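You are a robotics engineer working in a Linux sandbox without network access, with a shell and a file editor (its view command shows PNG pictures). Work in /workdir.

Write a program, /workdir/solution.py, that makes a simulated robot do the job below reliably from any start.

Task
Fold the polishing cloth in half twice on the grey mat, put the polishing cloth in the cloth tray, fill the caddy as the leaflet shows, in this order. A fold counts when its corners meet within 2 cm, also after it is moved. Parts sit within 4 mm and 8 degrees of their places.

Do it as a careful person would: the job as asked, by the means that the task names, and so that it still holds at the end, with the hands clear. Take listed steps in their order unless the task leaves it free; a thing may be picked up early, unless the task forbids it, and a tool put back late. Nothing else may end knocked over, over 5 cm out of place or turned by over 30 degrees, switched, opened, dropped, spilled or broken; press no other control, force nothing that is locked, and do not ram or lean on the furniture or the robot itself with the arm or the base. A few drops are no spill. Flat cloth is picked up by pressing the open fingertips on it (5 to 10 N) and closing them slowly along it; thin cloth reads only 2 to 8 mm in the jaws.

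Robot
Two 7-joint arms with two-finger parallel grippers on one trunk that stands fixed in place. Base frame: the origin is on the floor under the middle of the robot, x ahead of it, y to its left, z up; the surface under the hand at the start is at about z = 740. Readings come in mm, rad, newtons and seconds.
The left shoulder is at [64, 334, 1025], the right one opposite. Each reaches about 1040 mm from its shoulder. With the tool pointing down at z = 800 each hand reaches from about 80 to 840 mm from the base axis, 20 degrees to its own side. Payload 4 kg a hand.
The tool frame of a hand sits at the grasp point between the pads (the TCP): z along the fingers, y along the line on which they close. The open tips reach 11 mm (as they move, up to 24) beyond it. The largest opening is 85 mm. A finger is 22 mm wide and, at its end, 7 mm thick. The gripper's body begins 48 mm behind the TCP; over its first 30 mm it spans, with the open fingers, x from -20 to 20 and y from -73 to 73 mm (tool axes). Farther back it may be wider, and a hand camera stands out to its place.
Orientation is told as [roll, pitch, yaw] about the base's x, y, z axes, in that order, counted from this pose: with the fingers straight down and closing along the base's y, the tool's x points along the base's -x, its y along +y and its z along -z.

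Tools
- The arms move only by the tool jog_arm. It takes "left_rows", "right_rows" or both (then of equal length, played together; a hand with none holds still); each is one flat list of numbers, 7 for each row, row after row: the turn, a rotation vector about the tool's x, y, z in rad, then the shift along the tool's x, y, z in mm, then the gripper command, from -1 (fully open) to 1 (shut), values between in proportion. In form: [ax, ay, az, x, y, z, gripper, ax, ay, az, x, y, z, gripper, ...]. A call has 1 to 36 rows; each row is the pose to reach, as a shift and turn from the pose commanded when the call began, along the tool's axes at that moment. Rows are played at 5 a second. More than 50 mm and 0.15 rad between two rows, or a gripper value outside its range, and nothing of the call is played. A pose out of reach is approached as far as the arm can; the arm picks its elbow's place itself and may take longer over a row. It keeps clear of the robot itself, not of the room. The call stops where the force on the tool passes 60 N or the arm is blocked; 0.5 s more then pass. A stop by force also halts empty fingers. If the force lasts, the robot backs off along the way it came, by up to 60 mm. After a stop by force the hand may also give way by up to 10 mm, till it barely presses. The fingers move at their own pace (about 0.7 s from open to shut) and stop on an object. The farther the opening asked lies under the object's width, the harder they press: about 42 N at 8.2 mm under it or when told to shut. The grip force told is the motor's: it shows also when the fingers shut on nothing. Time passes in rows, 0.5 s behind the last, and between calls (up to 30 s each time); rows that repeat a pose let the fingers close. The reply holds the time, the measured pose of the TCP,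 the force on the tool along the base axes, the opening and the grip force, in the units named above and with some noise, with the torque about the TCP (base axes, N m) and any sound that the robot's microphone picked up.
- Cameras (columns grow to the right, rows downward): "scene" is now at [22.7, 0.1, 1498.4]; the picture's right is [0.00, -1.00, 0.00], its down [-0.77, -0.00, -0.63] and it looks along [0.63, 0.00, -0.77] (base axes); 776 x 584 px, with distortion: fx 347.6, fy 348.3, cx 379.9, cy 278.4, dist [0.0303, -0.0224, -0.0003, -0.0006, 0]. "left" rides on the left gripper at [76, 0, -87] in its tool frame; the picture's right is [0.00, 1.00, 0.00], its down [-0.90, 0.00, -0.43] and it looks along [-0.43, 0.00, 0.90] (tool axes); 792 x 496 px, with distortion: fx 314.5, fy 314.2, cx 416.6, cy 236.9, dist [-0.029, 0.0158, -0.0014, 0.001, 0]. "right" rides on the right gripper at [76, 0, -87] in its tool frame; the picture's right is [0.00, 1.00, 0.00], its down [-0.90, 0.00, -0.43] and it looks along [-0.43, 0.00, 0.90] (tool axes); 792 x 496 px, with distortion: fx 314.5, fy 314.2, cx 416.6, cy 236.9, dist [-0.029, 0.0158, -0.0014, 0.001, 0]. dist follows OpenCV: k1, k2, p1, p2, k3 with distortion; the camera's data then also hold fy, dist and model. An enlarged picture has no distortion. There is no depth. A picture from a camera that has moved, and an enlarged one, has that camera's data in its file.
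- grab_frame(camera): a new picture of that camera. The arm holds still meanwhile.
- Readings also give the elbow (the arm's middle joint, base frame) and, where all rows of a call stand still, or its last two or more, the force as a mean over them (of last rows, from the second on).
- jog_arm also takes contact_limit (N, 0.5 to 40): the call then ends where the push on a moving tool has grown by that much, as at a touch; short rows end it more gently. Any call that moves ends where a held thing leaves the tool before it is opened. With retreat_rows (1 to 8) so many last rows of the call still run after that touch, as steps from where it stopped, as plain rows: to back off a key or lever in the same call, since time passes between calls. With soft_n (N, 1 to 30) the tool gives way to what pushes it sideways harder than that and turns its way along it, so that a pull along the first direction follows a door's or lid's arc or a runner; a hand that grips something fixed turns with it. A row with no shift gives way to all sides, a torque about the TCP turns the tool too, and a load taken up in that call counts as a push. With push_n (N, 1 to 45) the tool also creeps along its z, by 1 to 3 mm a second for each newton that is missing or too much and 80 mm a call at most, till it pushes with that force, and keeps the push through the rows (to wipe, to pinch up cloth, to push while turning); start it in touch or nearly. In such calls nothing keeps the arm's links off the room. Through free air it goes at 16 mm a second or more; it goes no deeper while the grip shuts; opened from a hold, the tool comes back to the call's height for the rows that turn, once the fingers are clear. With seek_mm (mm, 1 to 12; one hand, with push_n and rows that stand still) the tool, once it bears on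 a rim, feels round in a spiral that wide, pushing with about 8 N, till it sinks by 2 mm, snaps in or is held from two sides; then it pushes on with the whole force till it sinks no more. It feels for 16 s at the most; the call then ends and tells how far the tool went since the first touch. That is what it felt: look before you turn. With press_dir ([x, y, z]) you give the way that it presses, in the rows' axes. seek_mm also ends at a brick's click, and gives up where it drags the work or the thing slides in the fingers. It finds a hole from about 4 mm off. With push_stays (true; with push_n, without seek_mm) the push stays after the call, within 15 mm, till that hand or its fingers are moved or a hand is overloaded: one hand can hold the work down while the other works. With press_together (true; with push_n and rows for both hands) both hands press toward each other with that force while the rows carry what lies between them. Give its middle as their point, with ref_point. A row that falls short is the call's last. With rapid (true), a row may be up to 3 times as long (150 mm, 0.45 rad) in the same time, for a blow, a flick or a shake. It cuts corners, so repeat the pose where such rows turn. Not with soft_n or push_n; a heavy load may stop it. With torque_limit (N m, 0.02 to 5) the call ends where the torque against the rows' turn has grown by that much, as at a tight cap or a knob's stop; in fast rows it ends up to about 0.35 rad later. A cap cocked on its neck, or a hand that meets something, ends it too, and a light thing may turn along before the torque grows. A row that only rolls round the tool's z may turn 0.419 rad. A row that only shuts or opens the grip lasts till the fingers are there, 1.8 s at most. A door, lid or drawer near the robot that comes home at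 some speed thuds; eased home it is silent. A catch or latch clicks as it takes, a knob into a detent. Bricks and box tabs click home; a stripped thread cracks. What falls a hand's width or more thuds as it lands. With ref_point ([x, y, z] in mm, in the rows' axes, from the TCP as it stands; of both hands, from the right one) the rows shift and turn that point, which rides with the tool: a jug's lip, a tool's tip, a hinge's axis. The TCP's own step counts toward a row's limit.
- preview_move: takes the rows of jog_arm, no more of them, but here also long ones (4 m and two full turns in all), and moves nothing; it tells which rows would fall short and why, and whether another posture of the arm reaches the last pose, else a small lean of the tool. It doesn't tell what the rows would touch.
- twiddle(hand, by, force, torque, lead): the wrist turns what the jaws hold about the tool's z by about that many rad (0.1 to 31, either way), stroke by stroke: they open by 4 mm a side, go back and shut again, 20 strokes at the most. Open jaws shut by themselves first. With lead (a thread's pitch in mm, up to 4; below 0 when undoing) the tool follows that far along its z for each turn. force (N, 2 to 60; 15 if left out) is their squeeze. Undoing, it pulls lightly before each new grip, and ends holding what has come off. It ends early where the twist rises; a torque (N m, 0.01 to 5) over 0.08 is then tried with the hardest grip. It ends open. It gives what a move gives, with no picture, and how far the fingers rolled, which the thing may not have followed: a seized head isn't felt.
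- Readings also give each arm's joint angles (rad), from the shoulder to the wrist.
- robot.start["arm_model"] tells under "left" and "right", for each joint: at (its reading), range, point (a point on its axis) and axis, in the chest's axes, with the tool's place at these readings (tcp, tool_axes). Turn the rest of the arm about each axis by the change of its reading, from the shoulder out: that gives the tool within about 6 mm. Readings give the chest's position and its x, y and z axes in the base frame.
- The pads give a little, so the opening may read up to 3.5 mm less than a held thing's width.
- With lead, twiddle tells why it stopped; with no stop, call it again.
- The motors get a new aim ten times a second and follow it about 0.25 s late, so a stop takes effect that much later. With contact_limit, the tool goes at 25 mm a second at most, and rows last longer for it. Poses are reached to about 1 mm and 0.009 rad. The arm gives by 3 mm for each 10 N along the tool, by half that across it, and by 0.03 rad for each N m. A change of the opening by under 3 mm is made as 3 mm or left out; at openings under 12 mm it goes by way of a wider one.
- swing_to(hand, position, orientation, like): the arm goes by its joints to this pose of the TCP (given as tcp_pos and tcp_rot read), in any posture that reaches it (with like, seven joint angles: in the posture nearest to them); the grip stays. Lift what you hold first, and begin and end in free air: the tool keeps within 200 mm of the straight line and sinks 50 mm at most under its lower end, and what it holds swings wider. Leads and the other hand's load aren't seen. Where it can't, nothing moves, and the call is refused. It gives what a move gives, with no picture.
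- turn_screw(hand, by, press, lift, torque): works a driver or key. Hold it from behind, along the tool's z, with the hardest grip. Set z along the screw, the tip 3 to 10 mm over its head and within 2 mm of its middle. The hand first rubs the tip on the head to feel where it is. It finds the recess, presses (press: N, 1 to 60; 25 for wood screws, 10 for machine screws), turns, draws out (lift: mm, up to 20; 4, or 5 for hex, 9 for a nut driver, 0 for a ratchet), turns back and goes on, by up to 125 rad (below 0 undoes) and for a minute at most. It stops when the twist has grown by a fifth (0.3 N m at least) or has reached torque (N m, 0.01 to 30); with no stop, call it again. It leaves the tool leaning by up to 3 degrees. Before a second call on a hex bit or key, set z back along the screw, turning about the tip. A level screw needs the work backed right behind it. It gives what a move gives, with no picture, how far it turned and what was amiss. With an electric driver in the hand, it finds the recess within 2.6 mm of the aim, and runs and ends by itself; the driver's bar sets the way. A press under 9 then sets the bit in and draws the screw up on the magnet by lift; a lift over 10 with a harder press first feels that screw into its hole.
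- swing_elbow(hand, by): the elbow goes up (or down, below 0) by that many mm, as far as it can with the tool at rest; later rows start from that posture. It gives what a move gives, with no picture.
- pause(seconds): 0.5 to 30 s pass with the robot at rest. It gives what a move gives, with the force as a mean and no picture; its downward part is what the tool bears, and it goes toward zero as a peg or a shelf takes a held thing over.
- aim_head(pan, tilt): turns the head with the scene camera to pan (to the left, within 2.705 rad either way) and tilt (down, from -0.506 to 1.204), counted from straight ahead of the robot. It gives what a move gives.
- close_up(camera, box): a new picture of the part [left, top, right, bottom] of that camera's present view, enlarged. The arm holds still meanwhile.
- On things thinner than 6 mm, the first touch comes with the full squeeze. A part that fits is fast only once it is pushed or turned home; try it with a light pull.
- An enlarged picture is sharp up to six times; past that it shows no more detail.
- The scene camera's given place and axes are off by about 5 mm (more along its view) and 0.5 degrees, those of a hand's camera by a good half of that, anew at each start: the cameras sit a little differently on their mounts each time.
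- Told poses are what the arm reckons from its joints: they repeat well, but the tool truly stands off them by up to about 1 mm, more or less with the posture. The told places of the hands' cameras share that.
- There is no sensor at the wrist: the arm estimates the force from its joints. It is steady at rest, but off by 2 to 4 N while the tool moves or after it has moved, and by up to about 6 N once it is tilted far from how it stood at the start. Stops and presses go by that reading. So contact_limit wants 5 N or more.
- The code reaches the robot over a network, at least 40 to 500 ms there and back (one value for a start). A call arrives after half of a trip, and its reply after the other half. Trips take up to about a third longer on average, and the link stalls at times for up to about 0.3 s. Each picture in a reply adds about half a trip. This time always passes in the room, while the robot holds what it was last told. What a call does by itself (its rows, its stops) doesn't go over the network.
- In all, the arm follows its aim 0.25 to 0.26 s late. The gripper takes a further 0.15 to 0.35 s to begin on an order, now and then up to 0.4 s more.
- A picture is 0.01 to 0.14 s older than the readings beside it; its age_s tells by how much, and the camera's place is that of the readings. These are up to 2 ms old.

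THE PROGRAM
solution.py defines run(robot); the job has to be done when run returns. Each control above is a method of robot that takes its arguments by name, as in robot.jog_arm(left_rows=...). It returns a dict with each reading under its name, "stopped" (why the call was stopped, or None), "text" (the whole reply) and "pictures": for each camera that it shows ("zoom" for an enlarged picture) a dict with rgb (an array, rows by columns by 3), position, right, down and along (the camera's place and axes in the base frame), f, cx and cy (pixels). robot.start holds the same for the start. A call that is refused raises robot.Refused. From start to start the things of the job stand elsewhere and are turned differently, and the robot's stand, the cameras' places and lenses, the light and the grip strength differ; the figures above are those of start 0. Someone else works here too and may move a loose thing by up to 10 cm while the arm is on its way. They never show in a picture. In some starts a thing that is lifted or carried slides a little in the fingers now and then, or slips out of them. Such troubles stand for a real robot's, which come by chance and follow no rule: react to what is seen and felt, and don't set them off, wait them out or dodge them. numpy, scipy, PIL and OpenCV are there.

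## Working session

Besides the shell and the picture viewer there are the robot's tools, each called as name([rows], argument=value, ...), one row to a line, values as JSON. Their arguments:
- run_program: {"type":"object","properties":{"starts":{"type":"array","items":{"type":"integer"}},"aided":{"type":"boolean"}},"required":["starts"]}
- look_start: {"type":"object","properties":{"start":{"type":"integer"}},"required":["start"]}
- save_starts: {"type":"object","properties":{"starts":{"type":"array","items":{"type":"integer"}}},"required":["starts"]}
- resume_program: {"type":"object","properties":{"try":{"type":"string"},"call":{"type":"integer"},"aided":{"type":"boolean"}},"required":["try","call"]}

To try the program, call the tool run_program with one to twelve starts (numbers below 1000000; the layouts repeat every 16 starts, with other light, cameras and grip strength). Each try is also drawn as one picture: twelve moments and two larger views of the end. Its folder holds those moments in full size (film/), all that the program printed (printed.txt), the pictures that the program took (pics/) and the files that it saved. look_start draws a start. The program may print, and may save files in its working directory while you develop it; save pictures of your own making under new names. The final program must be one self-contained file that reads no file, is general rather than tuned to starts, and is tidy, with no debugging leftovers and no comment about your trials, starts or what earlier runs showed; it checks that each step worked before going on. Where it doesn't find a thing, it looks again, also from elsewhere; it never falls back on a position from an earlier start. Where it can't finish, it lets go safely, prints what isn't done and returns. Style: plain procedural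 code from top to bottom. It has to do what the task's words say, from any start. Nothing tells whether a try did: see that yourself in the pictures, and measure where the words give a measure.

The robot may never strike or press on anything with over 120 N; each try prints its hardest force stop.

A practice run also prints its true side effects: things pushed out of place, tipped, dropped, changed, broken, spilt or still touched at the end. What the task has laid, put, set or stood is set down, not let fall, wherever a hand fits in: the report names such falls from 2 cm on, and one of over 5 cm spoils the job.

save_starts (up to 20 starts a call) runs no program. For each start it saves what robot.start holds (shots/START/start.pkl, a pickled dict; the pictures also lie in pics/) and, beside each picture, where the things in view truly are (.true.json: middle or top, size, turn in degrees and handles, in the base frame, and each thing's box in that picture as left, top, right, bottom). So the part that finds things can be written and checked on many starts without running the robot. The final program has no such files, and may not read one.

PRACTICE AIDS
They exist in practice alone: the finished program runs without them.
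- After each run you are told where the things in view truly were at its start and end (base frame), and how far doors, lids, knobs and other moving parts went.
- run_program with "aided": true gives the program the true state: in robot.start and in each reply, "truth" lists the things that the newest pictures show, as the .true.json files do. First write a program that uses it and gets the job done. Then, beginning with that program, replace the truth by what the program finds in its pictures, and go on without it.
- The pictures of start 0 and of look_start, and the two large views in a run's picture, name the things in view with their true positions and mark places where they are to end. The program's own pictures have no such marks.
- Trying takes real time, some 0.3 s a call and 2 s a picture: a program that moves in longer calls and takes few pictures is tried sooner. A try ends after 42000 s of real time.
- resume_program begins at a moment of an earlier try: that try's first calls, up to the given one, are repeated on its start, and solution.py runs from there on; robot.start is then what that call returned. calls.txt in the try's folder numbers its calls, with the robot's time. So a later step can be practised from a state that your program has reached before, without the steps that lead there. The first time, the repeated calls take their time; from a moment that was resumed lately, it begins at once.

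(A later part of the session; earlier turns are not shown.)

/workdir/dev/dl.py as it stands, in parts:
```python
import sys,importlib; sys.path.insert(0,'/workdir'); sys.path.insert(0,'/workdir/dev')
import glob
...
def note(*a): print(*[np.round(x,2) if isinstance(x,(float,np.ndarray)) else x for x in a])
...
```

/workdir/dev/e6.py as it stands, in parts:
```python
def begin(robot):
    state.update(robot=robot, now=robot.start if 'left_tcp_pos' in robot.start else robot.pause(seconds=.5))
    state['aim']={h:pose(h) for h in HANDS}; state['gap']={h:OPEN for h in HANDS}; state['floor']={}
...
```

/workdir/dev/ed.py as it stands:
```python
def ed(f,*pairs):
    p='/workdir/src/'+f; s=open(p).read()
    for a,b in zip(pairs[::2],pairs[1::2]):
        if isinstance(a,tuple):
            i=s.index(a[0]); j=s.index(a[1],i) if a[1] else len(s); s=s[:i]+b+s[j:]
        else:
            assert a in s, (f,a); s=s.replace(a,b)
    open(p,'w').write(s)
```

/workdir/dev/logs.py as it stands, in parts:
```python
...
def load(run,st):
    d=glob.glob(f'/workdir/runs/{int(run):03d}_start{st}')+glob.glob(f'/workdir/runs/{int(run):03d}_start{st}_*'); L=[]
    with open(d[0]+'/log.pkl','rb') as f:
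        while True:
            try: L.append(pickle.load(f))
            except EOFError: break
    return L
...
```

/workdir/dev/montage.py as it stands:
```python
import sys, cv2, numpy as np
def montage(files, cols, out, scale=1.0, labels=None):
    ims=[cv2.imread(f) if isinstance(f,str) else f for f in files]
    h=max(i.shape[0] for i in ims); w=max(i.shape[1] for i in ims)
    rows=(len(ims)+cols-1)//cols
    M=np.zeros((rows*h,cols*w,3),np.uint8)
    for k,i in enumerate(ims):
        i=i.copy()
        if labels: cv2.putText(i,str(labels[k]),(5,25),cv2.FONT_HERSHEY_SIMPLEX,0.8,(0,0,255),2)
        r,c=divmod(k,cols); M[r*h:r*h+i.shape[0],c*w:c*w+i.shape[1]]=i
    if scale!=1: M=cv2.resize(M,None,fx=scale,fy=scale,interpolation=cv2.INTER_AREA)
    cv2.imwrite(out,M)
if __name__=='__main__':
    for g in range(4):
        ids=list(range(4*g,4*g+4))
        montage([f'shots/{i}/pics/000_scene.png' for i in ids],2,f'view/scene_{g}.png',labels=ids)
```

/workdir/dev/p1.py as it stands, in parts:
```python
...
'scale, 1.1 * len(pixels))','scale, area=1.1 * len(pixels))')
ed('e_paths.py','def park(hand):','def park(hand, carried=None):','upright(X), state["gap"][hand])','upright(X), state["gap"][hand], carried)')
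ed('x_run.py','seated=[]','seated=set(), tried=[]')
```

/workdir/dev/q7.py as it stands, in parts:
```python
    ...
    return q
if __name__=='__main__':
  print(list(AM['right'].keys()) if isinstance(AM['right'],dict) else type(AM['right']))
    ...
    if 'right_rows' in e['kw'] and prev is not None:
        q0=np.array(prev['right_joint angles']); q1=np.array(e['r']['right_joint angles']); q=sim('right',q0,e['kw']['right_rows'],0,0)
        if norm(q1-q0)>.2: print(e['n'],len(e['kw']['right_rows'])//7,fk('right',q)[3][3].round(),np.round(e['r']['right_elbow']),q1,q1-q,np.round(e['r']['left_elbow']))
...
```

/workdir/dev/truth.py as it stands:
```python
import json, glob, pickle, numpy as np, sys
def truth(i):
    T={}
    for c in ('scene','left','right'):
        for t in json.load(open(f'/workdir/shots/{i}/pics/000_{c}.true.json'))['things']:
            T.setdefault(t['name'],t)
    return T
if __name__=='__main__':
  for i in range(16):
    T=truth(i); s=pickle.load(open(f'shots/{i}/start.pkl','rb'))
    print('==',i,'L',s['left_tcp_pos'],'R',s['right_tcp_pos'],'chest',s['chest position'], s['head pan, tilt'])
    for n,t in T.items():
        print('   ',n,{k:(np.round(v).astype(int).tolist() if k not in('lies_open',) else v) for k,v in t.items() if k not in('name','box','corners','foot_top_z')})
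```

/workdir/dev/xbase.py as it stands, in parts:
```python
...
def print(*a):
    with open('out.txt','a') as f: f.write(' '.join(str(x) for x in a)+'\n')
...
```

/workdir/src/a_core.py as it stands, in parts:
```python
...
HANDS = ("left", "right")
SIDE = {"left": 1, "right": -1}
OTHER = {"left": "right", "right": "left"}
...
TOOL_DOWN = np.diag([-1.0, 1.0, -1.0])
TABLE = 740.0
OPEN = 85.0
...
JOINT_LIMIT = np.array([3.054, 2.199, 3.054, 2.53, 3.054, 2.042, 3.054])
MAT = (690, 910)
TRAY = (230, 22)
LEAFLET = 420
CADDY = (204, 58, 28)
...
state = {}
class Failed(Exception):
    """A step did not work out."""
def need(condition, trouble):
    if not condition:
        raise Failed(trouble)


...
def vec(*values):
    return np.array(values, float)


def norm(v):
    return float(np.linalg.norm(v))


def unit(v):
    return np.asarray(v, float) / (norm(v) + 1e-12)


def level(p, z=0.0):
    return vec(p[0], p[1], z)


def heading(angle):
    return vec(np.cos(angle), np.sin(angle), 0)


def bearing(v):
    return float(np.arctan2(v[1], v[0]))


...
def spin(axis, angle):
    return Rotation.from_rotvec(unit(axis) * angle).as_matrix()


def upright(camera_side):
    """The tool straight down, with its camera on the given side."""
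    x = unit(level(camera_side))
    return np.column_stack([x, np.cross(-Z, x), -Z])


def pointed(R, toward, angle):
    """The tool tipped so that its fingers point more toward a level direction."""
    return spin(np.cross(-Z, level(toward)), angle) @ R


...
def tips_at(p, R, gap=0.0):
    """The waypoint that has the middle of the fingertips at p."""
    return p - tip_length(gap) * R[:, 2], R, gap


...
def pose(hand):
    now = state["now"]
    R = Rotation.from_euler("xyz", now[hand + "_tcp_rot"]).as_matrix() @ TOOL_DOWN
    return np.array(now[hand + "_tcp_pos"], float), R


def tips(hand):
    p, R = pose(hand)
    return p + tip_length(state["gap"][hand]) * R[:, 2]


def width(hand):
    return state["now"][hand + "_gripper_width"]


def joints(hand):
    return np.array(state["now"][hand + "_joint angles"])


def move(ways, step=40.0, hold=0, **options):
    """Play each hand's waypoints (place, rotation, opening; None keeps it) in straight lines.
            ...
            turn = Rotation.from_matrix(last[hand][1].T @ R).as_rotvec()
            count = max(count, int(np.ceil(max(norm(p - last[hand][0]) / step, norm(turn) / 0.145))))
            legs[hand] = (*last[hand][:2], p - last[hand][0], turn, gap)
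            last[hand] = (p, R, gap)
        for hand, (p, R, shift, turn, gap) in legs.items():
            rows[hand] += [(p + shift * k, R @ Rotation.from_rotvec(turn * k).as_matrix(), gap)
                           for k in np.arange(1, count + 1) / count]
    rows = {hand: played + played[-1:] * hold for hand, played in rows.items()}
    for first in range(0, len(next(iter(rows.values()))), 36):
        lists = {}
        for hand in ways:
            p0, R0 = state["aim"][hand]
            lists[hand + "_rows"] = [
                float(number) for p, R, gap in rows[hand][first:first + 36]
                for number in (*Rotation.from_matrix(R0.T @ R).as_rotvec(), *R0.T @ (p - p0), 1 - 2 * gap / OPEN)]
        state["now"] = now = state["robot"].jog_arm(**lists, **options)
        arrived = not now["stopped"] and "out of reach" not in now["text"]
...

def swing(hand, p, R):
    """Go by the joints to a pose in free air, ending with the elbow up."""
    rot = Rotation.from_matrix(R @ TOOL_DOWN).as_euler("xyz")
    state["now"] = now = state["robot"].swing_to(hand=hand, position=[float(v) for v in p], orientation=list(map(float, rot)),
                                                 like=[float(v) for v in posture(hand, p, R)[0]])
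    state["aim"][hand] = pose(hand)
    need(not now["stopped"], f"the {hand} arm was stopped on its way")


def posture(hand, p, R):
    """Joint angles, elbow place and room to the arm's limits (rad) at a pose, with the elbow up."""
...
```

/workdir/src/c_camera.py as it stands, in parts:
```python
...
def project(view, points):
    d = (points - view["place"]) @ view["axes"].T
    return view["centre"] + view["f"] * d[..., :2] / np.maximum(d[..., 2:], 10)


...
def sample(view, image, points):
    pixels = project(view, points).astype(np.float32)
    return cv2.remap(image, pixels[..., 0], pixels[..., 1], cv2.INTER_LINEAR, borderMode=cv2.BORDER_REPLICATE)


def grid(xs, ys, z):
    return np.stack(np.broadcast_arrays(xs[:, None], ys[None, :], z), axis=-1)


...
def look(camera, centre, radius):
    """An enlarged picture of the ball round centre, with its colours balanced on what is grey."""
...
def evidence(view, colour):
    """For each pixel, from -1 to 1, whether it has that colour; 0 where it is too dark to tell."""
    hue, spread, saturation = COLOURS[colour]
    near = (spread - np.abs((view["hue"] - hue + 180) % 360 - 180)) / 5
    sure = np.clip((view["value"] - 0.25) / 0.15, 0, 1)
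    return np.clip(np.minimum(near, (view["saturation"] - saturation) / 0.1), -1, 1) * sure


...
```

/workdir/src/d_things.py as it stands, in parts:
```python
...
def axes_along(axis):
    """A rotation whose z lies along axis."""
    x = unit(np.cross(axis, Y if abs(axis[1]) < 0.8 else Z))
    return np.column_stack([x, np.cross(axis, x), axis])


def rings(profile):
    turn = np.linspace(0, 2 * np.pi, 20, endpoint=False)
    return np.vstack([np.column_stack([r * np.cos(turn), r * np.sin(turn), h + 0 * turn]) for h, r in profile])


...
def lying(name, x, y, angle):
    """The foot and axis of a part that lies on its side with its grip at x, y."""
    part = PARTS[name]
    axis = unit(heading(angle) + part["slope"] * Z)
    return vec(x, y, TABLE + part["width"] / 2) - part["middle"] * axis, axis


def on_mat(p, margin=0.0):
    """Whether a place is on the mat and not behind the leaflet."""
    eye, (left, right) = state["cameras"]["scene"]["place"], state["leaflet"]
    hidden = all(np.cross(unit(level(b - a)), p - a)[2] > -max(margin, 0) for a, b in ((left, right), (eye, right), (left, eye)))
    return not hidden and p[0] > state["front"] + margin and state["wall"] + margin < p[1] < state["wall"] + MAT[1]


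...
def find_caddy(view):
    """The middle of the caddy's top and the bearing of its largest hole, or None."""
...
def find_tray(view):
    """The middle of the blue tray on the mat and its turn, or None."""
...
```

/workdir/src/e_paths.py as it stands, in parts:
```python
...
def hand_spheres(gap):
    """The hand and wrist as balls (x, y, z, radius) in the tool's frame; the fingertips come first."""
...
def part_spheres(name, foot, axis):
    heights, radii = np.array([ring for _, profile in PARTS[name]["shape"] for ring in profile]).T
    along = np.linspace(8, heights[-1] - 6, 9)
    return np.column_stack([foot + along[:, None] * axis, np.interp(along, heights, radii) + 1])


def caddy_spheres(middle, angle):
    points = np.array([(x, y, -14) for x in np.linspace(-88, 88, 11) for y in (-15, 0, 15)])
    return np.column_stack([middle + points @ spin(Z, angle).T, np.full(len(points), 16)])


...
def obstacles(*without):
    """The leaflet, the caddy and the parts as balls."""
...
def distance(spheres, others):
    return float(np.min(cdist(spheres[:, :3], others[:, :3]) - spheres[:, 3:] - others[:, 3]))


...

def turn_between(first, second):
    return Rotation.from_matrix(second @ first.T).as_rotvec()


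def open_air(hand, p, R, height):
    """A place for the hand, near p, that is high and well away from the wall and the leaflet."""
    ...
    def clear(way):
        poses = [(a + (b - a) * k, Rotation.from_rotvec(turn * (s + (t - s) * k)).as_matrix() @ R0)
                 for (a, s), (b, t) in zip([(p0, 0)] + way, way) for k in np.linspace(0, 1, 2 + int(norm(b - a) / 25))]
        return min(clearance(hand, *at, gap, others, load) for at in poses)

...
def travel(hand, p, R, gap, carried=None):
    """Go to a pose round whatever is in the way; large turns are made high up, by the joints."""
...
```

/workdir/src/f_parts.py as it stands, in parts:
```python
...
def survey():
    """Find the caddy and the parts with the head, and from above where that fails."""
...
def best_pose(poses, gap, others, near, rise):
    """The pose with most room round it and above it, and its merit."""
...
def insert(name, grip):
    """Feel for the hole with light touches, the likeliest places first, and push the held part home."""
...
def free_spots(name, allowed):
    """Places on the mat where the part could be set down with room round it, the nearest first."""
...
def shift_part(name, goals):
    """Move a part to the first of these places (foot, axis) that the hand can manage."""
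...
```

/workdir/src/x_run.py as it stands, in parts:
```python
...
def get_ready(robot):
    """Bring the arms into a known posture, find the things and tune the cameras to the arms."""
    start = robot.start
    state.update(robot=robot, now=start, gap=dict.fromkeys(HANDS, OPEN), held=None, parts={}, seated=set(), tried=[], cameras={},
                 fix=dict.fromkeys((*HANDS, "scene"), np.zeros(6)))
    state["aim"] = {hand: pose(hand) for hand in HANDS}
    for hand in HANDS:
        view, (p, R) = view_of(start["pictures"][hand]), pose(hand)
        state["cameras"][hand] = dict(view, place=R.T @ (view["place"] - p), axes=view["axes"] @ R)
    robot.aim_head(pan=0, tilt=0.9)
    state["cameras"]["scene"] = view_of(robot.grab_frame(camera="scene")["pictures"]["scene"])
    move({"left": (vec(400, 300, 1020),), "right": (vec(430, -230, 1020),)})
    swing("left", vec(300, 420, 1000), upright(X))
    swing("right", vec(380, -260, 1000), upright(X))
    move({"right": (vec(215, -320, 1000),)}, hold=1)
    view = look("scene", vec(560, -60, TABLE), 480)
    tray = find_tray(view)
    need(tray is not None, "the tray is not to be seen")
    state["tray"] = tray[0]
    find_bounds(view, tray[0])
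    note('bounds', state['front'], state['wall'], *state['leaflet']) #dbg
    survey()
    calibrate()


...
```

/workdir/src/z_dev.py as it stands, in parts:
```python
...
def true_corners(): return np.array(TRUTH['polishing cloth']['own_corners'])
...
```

```bash
cd /workdir; sed -n 1,14p dev/e7.py | cut -c1-220; cat > dev/p2.py <<'E'
import sys; sys.path.insert(0,'/workdir/dev')
from ed import ed
ed('a_core.py',
('    for first in range(0, len(next','def swing'),'''    while rows[hand]:
        count = safe_rows(rows.get("right", []))
        if count == 0:
            state["now"] = state["robot"].swing_elbow(hand="right", by=150)
            count = safe_rows(rows["right"])
            need(count, "the right elbow would meet the wall")
        lists = {}
        for hand in ways:
            p0, R0 = state["aim"][hand]
            lists[hand + "_rows"] = [
                float(number) for p, R, gap in rows[hand][:count]
                for number in (*Rotation.from_matrix(R0.T @ R).as_rotvec(), *R0.T @ (p - p0), 1 - 2 * gap / OPEN)]
        state["now"] = now = state["robot"].jog_arm(**lists, **options)
        arrived = not now["stopped"] and "out of reach" not in now["text"]
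        for hand in ways:
            p, R, state["gap"][hand] = rows[hand][:count][-1]
            state["aim"][hand] = (p, R) if arrived and "push_n" not in options else pose(hand)
            del rows[hand][:count]
        if not arrived:
            return False
    return True


def arm_at(hand, angles):
    """The tool's place and rotation, the joints' places and their axes at these joint angles."""
    model, R, shift, points, axes = state["arms"][hand], np.eye(3), state["now"]["chest position"], [], []
    for at, point, axis, angle in zip(model["at"], model["point"], model["axis"], angles):
        points.append(R @ point + shift)
        axes.append(R @ axis)
        turn = spin(axes[-1], angle - at)
        R, shift = turn @ R, turn @ (shift - points[-1]) + points[-1]
    return R @ model["tcp"] + shift, R @ np.transpose(model["tool_axes"]), np.array(points), np.array(axes)


def safe_rows(rows):
    """How many of these rows the right arm can play, by the least joint motion, before its elbow nears the wall."""
    angles = joints("right")
    for count, (p, R, _) in enumerate(rows[:36]):
        for _ in range(3):
            at, turned, points, axes = arm_at("right", angles)
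            slopes = np.hstack([np.cross(axes, at - points) / 1000, axes]).T
            angles = angles + np.linalg.lstsq(slopes, np.append((p - at) / 1000, turn_between(turned, R)), rcond=0.01)[0]
        if points[3, 1] < min(state.get("wall", -490) + 110, posture("right", p, R)[1][1] - 20):
            return count
    return 36


''',
'''def upright(camera_side):''','''def turn_between(first, second):
    return Rotation.from_matrix(second @ first.T).as_rotvec()


def upright(camera_side):''')
ed('e_paths.py','''def turn_between(first, second):
    return Rotation.from_matrix(second @ first.T).as_rotvec()


''','')
ed('x_run.py','cameras={},\n                 fix=','cameras={},\n                 arms=start["arm_model"], fix=')
E
python3 dev/p2.py
cat >> src/f_parts.py <<'E'


def shift_caddy(goal):
    """Carry the empty caddy to this place, without turning it."""
    for _ in range(4):
        middle, angle = state["caddy"]
        poses = [tips_at(middle + along * heading(angle) - 20 * Z, pointed(upright(end * heading(angle)), heading(angle), lean), CADDY[1])[:2]
                 for along in (-10, 15, -35) for end in (1, -1) for lean in (0, 0.3, -0.3)]
        others = obstacles("caddy")
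        p, R = max(poses, key=lambda at: sum(best_pose([(at[0] + way, at[1])], OPEN, others, upright(X), 100)[0] for way in (0, goal - middle)))
        travel("right", p + 110 * Z, R, OPEN)
        place = find_caddy(look("right", middle, 130))
        need(place is not None, "the caddy is not where it was")
        state["caddy"] = place
        if norm(place[0] - middle) < 4:
            break
    else:
        raise Failed("the caddy won't stay put")
    need(move({"right": (p,)}, hold=1, contact_limit=9), "the hand met something on its way to the caddy")
    move({"right": (None, None, CADDY[1] - 8)}, hold=5)
    need(width("right") > CADDY[1] - 5, "the jaws missed the caddy")
    there = p + goal - middle
    carried = move({"right": [(p + 4 * Z,), (there + 4 * Z,), (there,)]}, step=8, hold=1, contact_limit=15)
    move({"right": (level(pose("right")[0], p[2]),)}, step=4)
    state["caddy"] = middle + level(pose("right")[0] - p), place[1]
    move({"right": (None, None, OPEN)}, hold=3)
    need(move({"right": (pose("right")[0] + 90 * Z,)}, step=20) and carried, "the caddy met something on its way")
E
cat > src/g_cloth.py <<'E'


# ---------------------------------------------------------------- room for the cloth

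def spot(ahead, left, up=0.0):
    """A place counted from where the middle of the cloth's near edge is to lie."""
    return state["origin"] + vec(ahead, left, up)


def intrusion(spheres, depth, half_width):
    """How far these balls reach into a patch of the folding area."""
    ahead, left, _ = (spheres[:, :3] - state["origin"]).T
    return np.max(np.minimum(depth - ahead, left + half_width) + spheres[:, 3])


def in_the_way(name, foot, axis):
    return intrusion(part_spheres(name, foot, axis), 370, 255 if axis[2] > 0.9 else 180) > 0


def find_tray_again():
    tray = find_tray(look("scene", state["tray"], 330))
    need(tray is not None, "the tray is not to be seen")
    state["tray"], state["tray turn"] = tray


def make_room():
    """Choose the folding area, to the right of the tray, and move out of it whatever is in the way."""
    for _ in range(7):
        survey()
        find_tray_again()
        edge = state["tray"][1] - TRAY[0] / 2 * (1 + abs(np.sin(state["tray turn"])))
        state["origin"] = vec(max(state["front"] + 45, 360), min(edge - 190, state["wall"] + 530), TABLE)
        name = next((name for name, place in state["parts"].items() if in_the_way(name, *place)), None)
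        middle, angle = state["caddy"]
        if name:
            standing = state["parts"][name][1][2] > 0.9 or name != "lens brush"
            goals = [place for p in free_spots(name, lambda p: p[1] < spot(0, -200)[1])
                     for place in ([(p, Z)] if standing else [lying(name, *p[:2], turn) for turn in (np.pi, -np.pi / 2)])]
            others = obstacles(name)
            shift_part(name, [goal for goal in goals if not in_the_way(name, *goal) and distance(part_spheres(name, *goal), others) > 15
                              and on_mat(goal[0], 15) and on_mat(goal[0] + 125 * goal[1], 15)][:12])
        elif intrusion(caddy_spheres(middle, angle), 150, 160) > 0:
            others = obstacles("caddy")
            for shift in sorted((vec(x, -y, 0) for x in range(0, 160, 10) for y in range(0, 160, 10)), key=norm):
                way = np.vstack([caddy_spheres(middle + k * shift, angle) for k in (0.5, 1)])
                if intrusion(caddy_spheres(middle + shift, angle), 162, 172) < 0 and distance(way, others) > 4 and way[:, 1].min() > state["wall"] + 25:
                    state.setdefault("caddy's place", middle)
                    shift_caddy(middle + shift)
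                    break
            else:
                return
        else:
            return


# ---------------------------------------------------------------- seeing the cloth

def cloth_outline(centre, radius):
    """The outline of the cloth as the head sees it against the mat, with a point for each mm or so."""
    view = look("scene", centre, radius)
    cells = grid(state["front"] + np.arange(-2, 520), state["wall"] + np.arange(40, MAT[1] + 40), TABLE + 2)
    yellow = np.pad(evidence(view, "yellow")[1:-1, 1:-1], 1, constant_values=-1)
    if "lens brush" in state["parts"]:
        foot, axis = state["parts"]["lens brush"]
        handle = project(view, foot + rings([(-4, 12), (90, 12)]) @ axes_along(axis).T)
        cv2.fillConvexPoly(yellow, cv2.convexHull(handle.astype(np.int32)), -1)
    mask = cv2.morphologyEx((sample(view, yellow, cells) > 0).astype(np.uint8), cv2.MORPH_CLOSE, np.ones((3, 3)))
    contours = [c for c in cv2.findContours(mask, cv2.RETR_EXTERNAL, cv2.CHAIN_APPROX_NONE)[0] if cv2.contourArea(c) > 3000]
    need(contours, "the cloth is not to be seen")
    columns, rows = max(contours, key=cv2.contourArea)[:, 0].T
    note('truth', true_corners() - state['origin']) #dbg
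    return level(cells[0, 0], TABLE) + np.column_stack([rows, columns, 0 * rows])


def tip_toward(outline, way):
    """The cloth's farthest point that way, and the way into the cloth from there."""
    points = np.roll(outline, -np.argmax(outline @ way), axis=0)
    inward = unit(unit(points[35:70].mean(axis=0) - points[0]) + unit(points[-70:-35].mean(axis=0) - points[0]) - 0.3 * unit(way))
    return points[0], inward


def corner_toward(outline, way):
    """Where the two edges at the farthest point that way would meet, and how much is missing of a square corner there."""
    points = np.roll(outline, -np.argmax(outline @ way), axis=0)[:, :2].astype(np.float32)
    lines = [cv2.fitLine(side, cv2.DIST_HUBER, 0, 0.01, 0.01)[:, 0] for side in (points[18:85], points[-85:-18])]
    normals = np.array([(line[1], -line[0]) for line in lines])
    corner = np.linalg.lstsq(normals, [normal @ line[2:] for normal, line in zip(normals, lines)], rcond=None)[0]
    return level(corner, TABLE), np.min(np.linalg.norm(points - corner, axis=1)) + 25 * abs(normals[0] @ normals[1])


def near_edge(outline):
    """The cloth's near corners by hand, the ways along that edge (leftward) and off it, and the worst flaw in mm."""
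    found = {hand: corner_toward(outline, SIDE[hand] * Y - X) for hand in HANDS}
    corners = {hand: found[hand][0] for hand in HANDS}
    along = unit(corners["left"] - corners["right"])
    flaws = [flaw for _, flaw in found.values()] + [abs(norm(corners["left"] - corners["right"]) - CLOTH) / 2]
    note('edge', *[c - state['origin'] for c in corners.values()], np.array(flaws)) #dbg
    return corners, along, np.cross(along, Z), max(flaws)


# ---------------------------------------------------------------- handling the cloth

def slant(hand, inward, forward=0.0):
    """The tool closing along x, with its camera outward and its fingers pointing inward and forward."""
    return pointed(pointed(upright(SIDE[hand] * Y), -SIDE[hand] * Y, inward), X, forward)


def closing_along(hand, way):
    side = np.cross(Z, way)
    return upright(side * np.sign(side @ (X + 0.3 * SIDE[hand] * Y)))


def step_aside(*hands):
    need(move({hand: [(level(state["aim"][hand][0], max(state["aim"][hand][0][2], 830)),), (spot(20, SIDE[hand] * 300, 190), upright(X), 30)]
               for hand in hands}, step=48), "a hand was stopped on its way")


def pinch(grips, layers=1, ridge=False):
    """Pin the cloth with one finger and sweep its edge against that finger with the other.

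    A grip is a point of the edge, the way into the cloth and how far in to pin it. Returns whether all hold.
    """
    tilt, press = 0.02 * (layers > 1) * layers, 2 + 0.4 * (layers > 1)
    above, down, shut = {}, {}, {}
    for hand, (edge, inward, bite) in grips.items():
        R, gap = pointed(closing_along(hand, inward), inward, tilt), 46 if ridge else bite + 10 + 2 * layers

        def at(opening, height=0):
            reach = bite - (gap if ridge else opening) / 2
            return tips_at(level(edge + reach * inward, TABLE + height - press + (opening / 2 + 7) * tilt), R, opening)
        above[hand], down[hand] = [at(gap, 100), at(gap, 26)], at(gap)
        shut[hand] = [at(opening) for opening in np.linspace(gap, 0, 7)[1:]]
    need(move(above, step=48), "a hand was stopped on its way to the cloth")
    move(down, step=6, hold=1, contact_limit=22)
    need(all(tips(hand)[2] < TABLE + 12 for hand in grips), "a finger met something on its way to the cloth")
    note('F', *[state['now'][hand + '_wrist_force'][2] for hand in grips]) #dbg
    move(shut, hold=2)
    note('W', layers, *[width(hand) for hand in grips]) #dbg
    state["pinching"] |= set(grips)
    return all(width(hand) > 0.9 * layers for hand in grips)


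def release(*hands):
    """Open the fingers a little and draw them up without dragging the cloth."""
    move({hand: (state["aim"][hand][0] + 3 * Z, None, 24) for hand in hands}, hold=1)
    ways = {}
    for hand in hands:
        p, R = state["aim"][hand]
        ways[hand] = [(p + 25 * Z - 8 * level(R[:, 2]), None, 36), (p + 70 * Z - 20 * level(R[:, 2]),)]
    state["pinching"] -= set(hands)
    move(ways, step=20)


def carry(ways, **options):
    """Move the fingertips that pinch the cloth through these places and rotations."""
    arrived = move({hand: [tips_at(p, R) for p, R in way] for hand, way in ways.items()}, **options)
    need(all(width(hand) > 0.7 for hand in ways), "the cloth slipped")
    need(arrived or "contact_limit" in options, "a hand was stopped as it carried the cloth")


def carry_abreast(span, way, **options):
    """Carry the cloth with the hands side by side; the way is a list of (ahead, up, slant)."""
    carry({hand: [(spot(ahead, SIDE[hand] * span / 2, up), slant(hand, inward, inward / 5)) for ahead, up, inward in way]
           for hand in HANDS}, **options)


def lay_out():
    """Lay the hanging cloth down away from the robot, so that its lowest part is nearest, and look at it."""
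    span = norm(tips("left") - tips("right"))
    carry_abreast(span, [(-20, 298, 0.6), (85, 205, 0.6), (225, 80, 0.3), (262, 52, 0.3)], step=30)
    return cloth_outline(spot(110, 0), 230)


def take_tip(hand, way, outline, doubled=False):
    """Pinch the cloth's farthest point that way, a little deeper after each miss."""
    for bite in (38, 48, 58, 68):
        tip, inward = tip_toward(outline, way)
        note('tip', hand, tip - state['origin'], inward, bite, doubled) #dbg
        if pinch({hand: (tip, inward, bite + 16 * doubled)}, ridge=doubled):
            return
        release(hand)
        step_aside(hand)
        outline = cloth_outline(spot(110, 40), 330)
    raise Failed("the fingers can't get hold of the cloth")


def hang_taut():
    """Lift the cloth by both grips and draw them apart till it is taut. Returns their distance."""
    span = min(norm(tips("left") - tips("right")), 380)
    carry_abreast(span, [(110, 150, 0.3), (90, 340, 0.6), (-20, 365, 0.6)], hold=1)
    carry_abreast(min(span + 120, 410), [(-20, 365, 0.6)], step=2.2, contact_limit=5)
    note('taut', span, norm(tips("left") - tips("right")), state['now']['left_wrist_force'], state['now']['right_wrist_force']) #dbg
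    span = norm(tips("left") - tips("right")) - 5
    carry_abreast(span, [(-20, 365, 0.6)], hold=2)
    return span


def spread():
    """Lay the cloth out flat, whatever state it is in.

    Whichever way a cloth hangs, its lowest point is a corner. So each hand in turn takes the lowest point,
    till they hold the two ends of an edge.
    """
    step_aside(*HANDS)
    take_tip("left", Y - X, cloth_outline(spot(150, 40), 400))
    R = pointed(upright(X), -Y, 0.45)
    carry({"left": [(tips("left") + 150 * Z, pointed(upright(X), -Y, 0.2)), (spot(80, -140, 440), R)]}, hold=3)
    carry({"left": [(spot(80, 225, 110), R)]}, step=35)
    take_tip("right", -Y, cloth_outline(spot(80, 0), 230))
    hand = "left"
    for _ in range(6):
        span = hang_taut()
        outline = lay_out()
        corners, along, _, flaw = near_edge(outline)
        spread_out = span < 310 and along[1] > 0.9 and flaw < 30 and norm(corners["left"] - corners["right"]) > 265
        carry_abreast(span, [(235, 36, 0.3)])
        if spread_out:
            release(*HANDS)
            return
        release(hand)
        take_tip(hand, -X, outline, doubled=span > 335)
        hand = OTHER[hand]
    raise Failed("the cloth won't lie flat")


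def fold_once(overshoot=12, wider=4, tilt=0.6):
    """Take the near corners, lay the cloth out again from them and bring them back onto the other two."""
    bite = 32
    inset = bite / np.sqrt(2)
    for _ in range(4):
        step_aside(*HANDS)
        outline = cloth_outline(spot(110, 0), 230)
        corners, along, back, flaw = near_edge(outline)
        need(flaw < 40, "the cloth doesn't lie flat")
        grips = {hand: (outline[np.argmin(np.linalg.norm(outline - corners[hand], axis=1))], unit(back - SIDE[hand] * along), bite)
                 for hand in HANDS}
        if not pinch(grips):
            release(*HANDS)
            continue
        span = min(norm(tips("left") - tips("right")), CLOTH - 2 * inset) + 6
        carry_abreast(span - 10, [(85, 90, 0.3), (105, 260, 0.6), (55, 335, 0.6)])
        carry_abreast(span, [(-20, 335, 0.6)], hold=5)
        corners, along, back, new_flaw = near_edge(lay_out())
        if max(flaw, new_flaw) < 12:
            break
        carry_abreast(span, [(235, 36, 0.3)])
        release(*HANDS)
    else:
        raise Failed("the cloth's corners won't lie flat")
    middle, ways = (corners["left"] + corners["right"]) / 2, {}
    for hand in HANDS:
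        inward = unit(back - SIDE[hand] * along)
        R0 = state["aim"][hand][1]
        turn = turn_between(R0, pointed(closing_along(hand, inward), inward, tilt))
        ways[hand] = [(middle + ahead * back + SIDE[hand] * (span / 2 + share * wider) * along + up * Z, Rotation.from_rotvec(turn * share).as_matrix() @ R0)
                      for ahead, up, share in ((240, 78, 0), (190, 105, 0.1), (140, 110, 0.3), (75, 80, 0.6), (inset + 10 - overshoot, 35, 0.9), (inset - 4 - overshoot, 10, 1))]
    carry(ways, step=30, hold=1)
    release(*HANDS)
    step_aside(*HANDS)
    return corners


def stroke(strokes, layers):
    """Press the shut fingertips on the top layer and slide it; a stroke is a place and a shift."""
    def way(hand, *stops):
        place, shift = strokes[hand]
        return [tips_at(level(place + share * shift, TABLE + up), closing_along(hand, shift)) for share, up in stops]

    low = layers - 1.2
    need(move({hand: way(hand, (0, 80), (0, 22), (0, low)) for hand in strokes}, step=48, hold=1), "a hand was stopped on its way to the cloth")
    note('F', *[state['now'][hand + '_wrist_force'][2] for hand in strokes]) #dbg
    move({hand: way(hand, (1, low)) for hand in strokes}, step=5, hold=1)
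    move({hand: way(hand, (1, 20), (1, 70)) for hand in strokes})


def fold_again(offset=14):
    """Lift the strip at its middle, so that its halves hang side by side, and lay it down toward the tray."""
    outline = cloth_outline(spot(80, 0), 200)
    corners, along, back, _ = near_edge(outline)
    line = (corners["left"] + corners["right"]) / 2 - offset * along
    ahead = ((outline - line) @ back)[np.abs((outline - line) @ along) < 12]
    need(130 < np.ptp(ahead) < 185, "the first fold is not in half")
    need(pinch({"left": (line + ahead.min() * back, back, 28)}, layers=2), "the fingers missed a layer")
    carry({"left": [(tips("left") + 4 * Z, pointed(state["aim"]["left"][1], back, 0.35))]})
    need(pinch({"right": (line + ahead.max() * back, -back, 28)}, layers=2), "the fingers missed a layer")
    turn, span = spin(Z, -bearing(back)), (tips("right") - tips("left")) @ back
    rotations = {"left": turn @ state["aim"]["left"][1], "right": turn @ state["aim"]["right"][1]}
    start = (tips("left") - state["origin"])[1]

    def way(*stops):
        return {hand: [(spot(28 + span * (hand == "right"), left, up), rotations[hand]) for left, up in stops] for hand in HANDS}

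    carry(way((start, 60), (start - 20, 150), (-90, 190)), step=30, hold=4)
    cloth_outline(spot(80, -90, 100), 200) #dbg
    carry(way((-72, 152), (105, 18), (120, 12)), step=25, hold=1)
    cloth_outline(spot(80, 40), 150) #dbg
    release(*HANDS)
    step_aside(*HANDS)


def put_in_tray(lift=70):
    """Take the folded cloth by its last crease and draw it into the tray."""
    find_tray_again()
    outline = cloth_outline(spot(80, 40), 150)
    far, near = (corner_toward(outline, Y + side * X)[0] for side in (1, -1))
    inward = np.cross(unit(far - near), Z)
    crease = (far + near) / 2
    crease = outline[np.argmin(np.linalg.norm(outline - crease, axis=1))]
    need(pinch({"left": (crease, inward, 30)}, layers=3), "the fingers missed the folded cloth")
    ahead, left = heading(state["tray turn"]), heading(state["tray turn"] + np.pi / 2)
    R, end = pointed(closing_along("left", left), -left, 0.5), state["tray"] + 62 * left
    start = tips("left")
    if lift < 100:
        way = [(start + vec(20, 10, 40), R), (level(end - 170 * left, TABLE + lift), R), (level(end - 50 * left, TABLE + lift), R)]
    else:
        way = [(start + vec(0, -40, 120), R), (start + vec(0, -60, lift), R), (end - 140 * left + lift * Z, R), (end - 125 * left + 140 * Z, R)]
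    carry({"left": way + [(end + 16 * Z, R)]}, step=25, hold=1)
    release("left")
    move({"left": (spot(-20, 480, 200), upright(X))})
    cloth_outline(state["tray"], 150)
E
sed -i 's/^LEAFLET = 420/LEAFLET = 420\nCLOTH = 315/' src/a_core.py; sed -i 's/tried=\[\]/tried=[], pinching=set()/' src/x_run.py
```

```text
def experiment(robot):
    begin(robot); k=Kq(); il,ir=0,1
    for a,g,tilt,press in ((26,40,0,2),(34,48,-1,3)):
        k=Kq(); note('K',k); e=unit(level(k[il]-k[ir])); f=np.cross(e,Z); d={'left':unit(f-e),'right':unit(f+e)}; tip={'left':level(k[il]),'right':level(k[ir])}
        rows={h:rows_for(h,tip[h]+a*d[h],d[h],X,g,tilt,press,1,6) for h in HANDS}
        move({h:[((state['aim'][h][0]+r[0][0][0])/2+Z*10,rolled(h,r[0][0][1]),r[0][0][2])]+r[0] for h,r in rows.items()},hold=1)
        def shot(tag):
            for h in HANDS: hz(h)
            k=true_corners()
            note('S',tag,*[(h[0],width(h),state['now'][h+'_wrist_force'][2],str(np.round((k[i]-level(tip[h],740))@np.column_stack([d[h],np.cross(Z,d[h]),Z])))) for h,i in (('left',il),('right',ir))],k[2:])
        shot('down')
        for j in (slice(0,2),slice(2,3),slice(3,4),slice(4,5),slice(5,6)):
            move({h:r[1][j] for h,r in rows.items()},hold=1); shot('close')
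```

```bash
cd /workdir; sed -n 1,40p dev/e6.py | grep -n "experiment" -A16 | cut -c1-230 | head -30; cat > dev/fake.py <<'E'
exec(open('/workdir/dev/dl.py').read())
import pickle,traceback
np.set_printoptions(precision=2,suppress=True,linewidth=200)
S=pickle.load(open('/workdir/shots/5/start.pkl','rb'))
class Fake:
    class Refused(Exception): pass
    def __init__(s,F,E):
        s.t=0; s.stats={}; s.g=dict.fromkeys(HANDS,85.); s.raised=0
        state.clear(); state.update(robot=s,arms=S['arm_model'],now={'chest position':S['chest position']},front=F,wall=E-675,parts={},seated=set(),tried=[],pinching=set(),held=None,tray=vec(F+215,E+115,740),origin=vec(max(F+45,360),E-190,740),gap=dict(s.g))
        state['tray turn']=0.
        P={'left':vec(300,420,1000),'right':vec(215,-320,1000)}; s.q={h:posture(h,P[h],upright(X))[0] for h in HANDS}; s.aim={h:(P[h],upright(X)) for h in HANDS}
        for h in HANDS: s.ik(h,*s.aim[h],8)
        state['now']=s.reply(); state['aim']=dict(s.aim)
    def ik(s,h,p,R,n=3):
        for _ in range(n):
            at,T,pts,ax=arm_at(h,s.q[h]); J=np.hstack([np.cross(ax,at-pts)/1000,ax]).T
            s.q[h]=s.q[h]+np.linalg.lstsq(J,np.append((p-at)/1000,turn_between(T,R)),rcond=.01)[0]
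        return norm(arm_at(h,s.q[h])[0]-p)
    def reply(s):
        r={'chest position':S['chest position'],'stopped':None,'text':''}
        for h in HANDS:
            p,R=s.aim[h]; r.update({h+'_tcp_pos':p,h+'_tcp_rot':Rotation.from_matrix(R@TOOL_DOWN).as_euler('xyz'),h+'_joint angles':s.q[h],h+'_gripper_width':max(s.g[h],4),h+'_wrist_force':np.zeros(3),h+'_elbow':arm_at(h,s.q[h])[2][3]})
        return r
    def swing_elbow(s,hand,by):
        s.raised+=1; s.q[hand]=posture(hand,*s.aim[hand])[0]; s.ik(hand,*s.aim[hand],6); return s.reply()
    def jog_arm(s,**kw):
        who=[f.name for f in traceback.extract_stack()[::-1] if f.name not in('jog_arm','move','carry','carry_abreast')][0]
        R_={h:np.reshape(kw[h+'_rows'],(-1,7)) for h in HANDS if h+'_rows' in kw}; A=dict(s.aim); n=len(next(iter(R_.values())))
        if kw.get('contact_limit')==5: n=6
        for i in range(n):
            st=s.stats.setdefault(who,dict(wall=999,lim=9,j4=9,j6=9,err=0,sep=999,dq=0,t=0)); st['t']+=.2; s.t+=.2; B={}
            for h in HANDS:
                if h in R_:
                    r=R_[h][i]; s.aim[h]=(A[h][0]+A[h][1]@r[3:6],A[h][1]@Rotation.from_rotvec(r[:3]).as_matrix()); s.g[h]=(1-r[6])*OPEN/2; q0=s.q[h].copy()
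                    st['err']=max(st['err'],s.ik(h,*s.aim[h])); st['dq']=max(st['dq'],abs(s.q[h]-q0).max())
                q=s.q[h]; pts=arm_at(h,q)[2]; st['lim']=min(st['lim'],(JOINT_LIMIT-abs(q)).min()); st['j4']=min(st['j4'],q[3]); st['j6']=min(st['j6'],q[5])
                o=hand_spheres(s.g[h]); o[:,:3]=s.aim[h][0]+o[:,:3]@s.aim[h][1].T
                B[h]=np.vstack([o,np.column_stack([np.linspace(pts[5],pts[3],6),np.full(6,48)])])
                if h=='right': st['wall']=min(st['wall'],(B[h][:,1]-B[h][:,3]).min()-state['wall'])
            st['sep']=min(st['sep'],distance(B['left'],B['right']))
        s.t+=.9; r=s.reply()
        if kw.get('contact_limit')==5: r['stopped']='x'
        return r
def poly(*c):
    c=[spot(*p) for p in c]; return np.vstack([np.linspace(a,b,int(norm(b-a)),endpoint=False) for a,b in zip(c,c[1:]+c[:1])])
def note(*a): pass
def find_tray_again(): pass
Q=[]
def cloth_outline(c,r): return Q.pop(0) if len(Q)>1 else Q[0]
def report(all_):
    for w in all_[0][1]:
        print(w.ljust(12),' '.join(f"{k}={(max if k in('err','dq','t') else min)((a[1][w][k],a[0]) for a in all_)[0]:.2f}@{(max if k in('err','dq','t') else min)((a[1][w][k],a[0]) for a in all_)[1]}" for k in all_[0][1][w]))
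if __name__=='__main__':
    all_=[]
    for F,E in ((253,135),(303,185),(353,185),(353,85),(403,185),(403,135),(453,85)):
        f=Fake(F,E); sq=poly((0,157),(300,157),(300,-157),(0,-157))
        Q[:]=[poly((60,20),(200,40),(230,-90),(90,-110)),poly((80,-70),(30,200),(130,200)),poly((10,60),(200,130),(200,-130)),sq]
        spread(); t1=f.t; fold_once(); Q[:]=[poly((0,157),(157,157),(157,-157),(0,-157))]; t2=f.t; fold_again()
        Q[:]=[poly((0,130),(157,130),(157,-27),(0,-27))]; t3=f.t; put_in_tray(); all_.append((f'{F}/{E}',f.stats)); print(F,E,f.raised,round(t1),round(t2),round(t3),round(f.t))
    report(all_)
E
python3 dev/fake.py
```

```text
253 135 0 65 95 126 143
303 185 1 65 95 127 144
353 185 1 65 96 127 144
353 85 0 65 95 127 143
403 185 1 65 96 127 144
403 135 0 65 95 127 143
453 85 0 65 95 127 143
step_aside   wall=96.35@303/185 lim=-34.65@403/135 j4=-17.07@403/135 j6=-21.97@403/135 err=246.66@403/135 sep=26.82@453/85 dq=0.80@353/185 t=8.20@453/85
pinch        wall=113.38@303/185 lim=-34.66@403/135 j4=-17.48@403/135 j6=-21.94@403/135 err=319.46@453/85 sep=35.78@453/85 dq=0.65@453/85 t=32.60@453/85
spread       wall=113.38@303/185 lim=-8.74@353/85 j4=-11.27@353/85 j6=0.61@253/135 err=269.59@353/85 sep=113.54@303/185 dq=0.66@353/85 t=7.00@453/85
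hang_taut    wall=84.72@303/185 lim=-0.10@353/85 j4=-0.14@353/85 j6=0.58@303/185 err=268.28@353/85 sep=101.43@353/85 dq=0.17@303/185 t=10.40@453/85
lay_out      wall=87.22@303/185 lim=-8.90@353/85 j4=-11.43@353/85 j6=0.74@253/135 err=665.02@353/85 sep=229.84@353/85 dq=8.45@353/85 t=10.00@453/85
release      wall=113.10@453/85 lim=-35.07@403/135 j4=-35.83@403/135 j6=-22.38@403/135 err=848.42@403/135 sep=20.13@453/85 dq=35.22@403/135 t=7.00@453/85
fold_once    wall=67.68@353/185 lim=-17.00@403/135 j4=-19.53@403/135 j6=-3.85@403/135 err=842.91@403/135 sep=171.51@403/135 dq=9.45@403/135 t=7.00@453/85
fold_again   wall=125.50@403/135 lim=-34.53@403/135 j4=-17.59@403/135 j6=-21.35@403/135 err=0.00@303/185 sep=-19.18@453/85 dq=0.23@303/185 t=6.00@453/85
put_in_tray  wall=125.50@403/135 lim=-34.61@403/135 j4=-17.50@403/135 j6=-22.10@403/135 err=0.00@253/135 sep=337.95@303/185 dq=0.17@353/85 t=4.80@453/85
```

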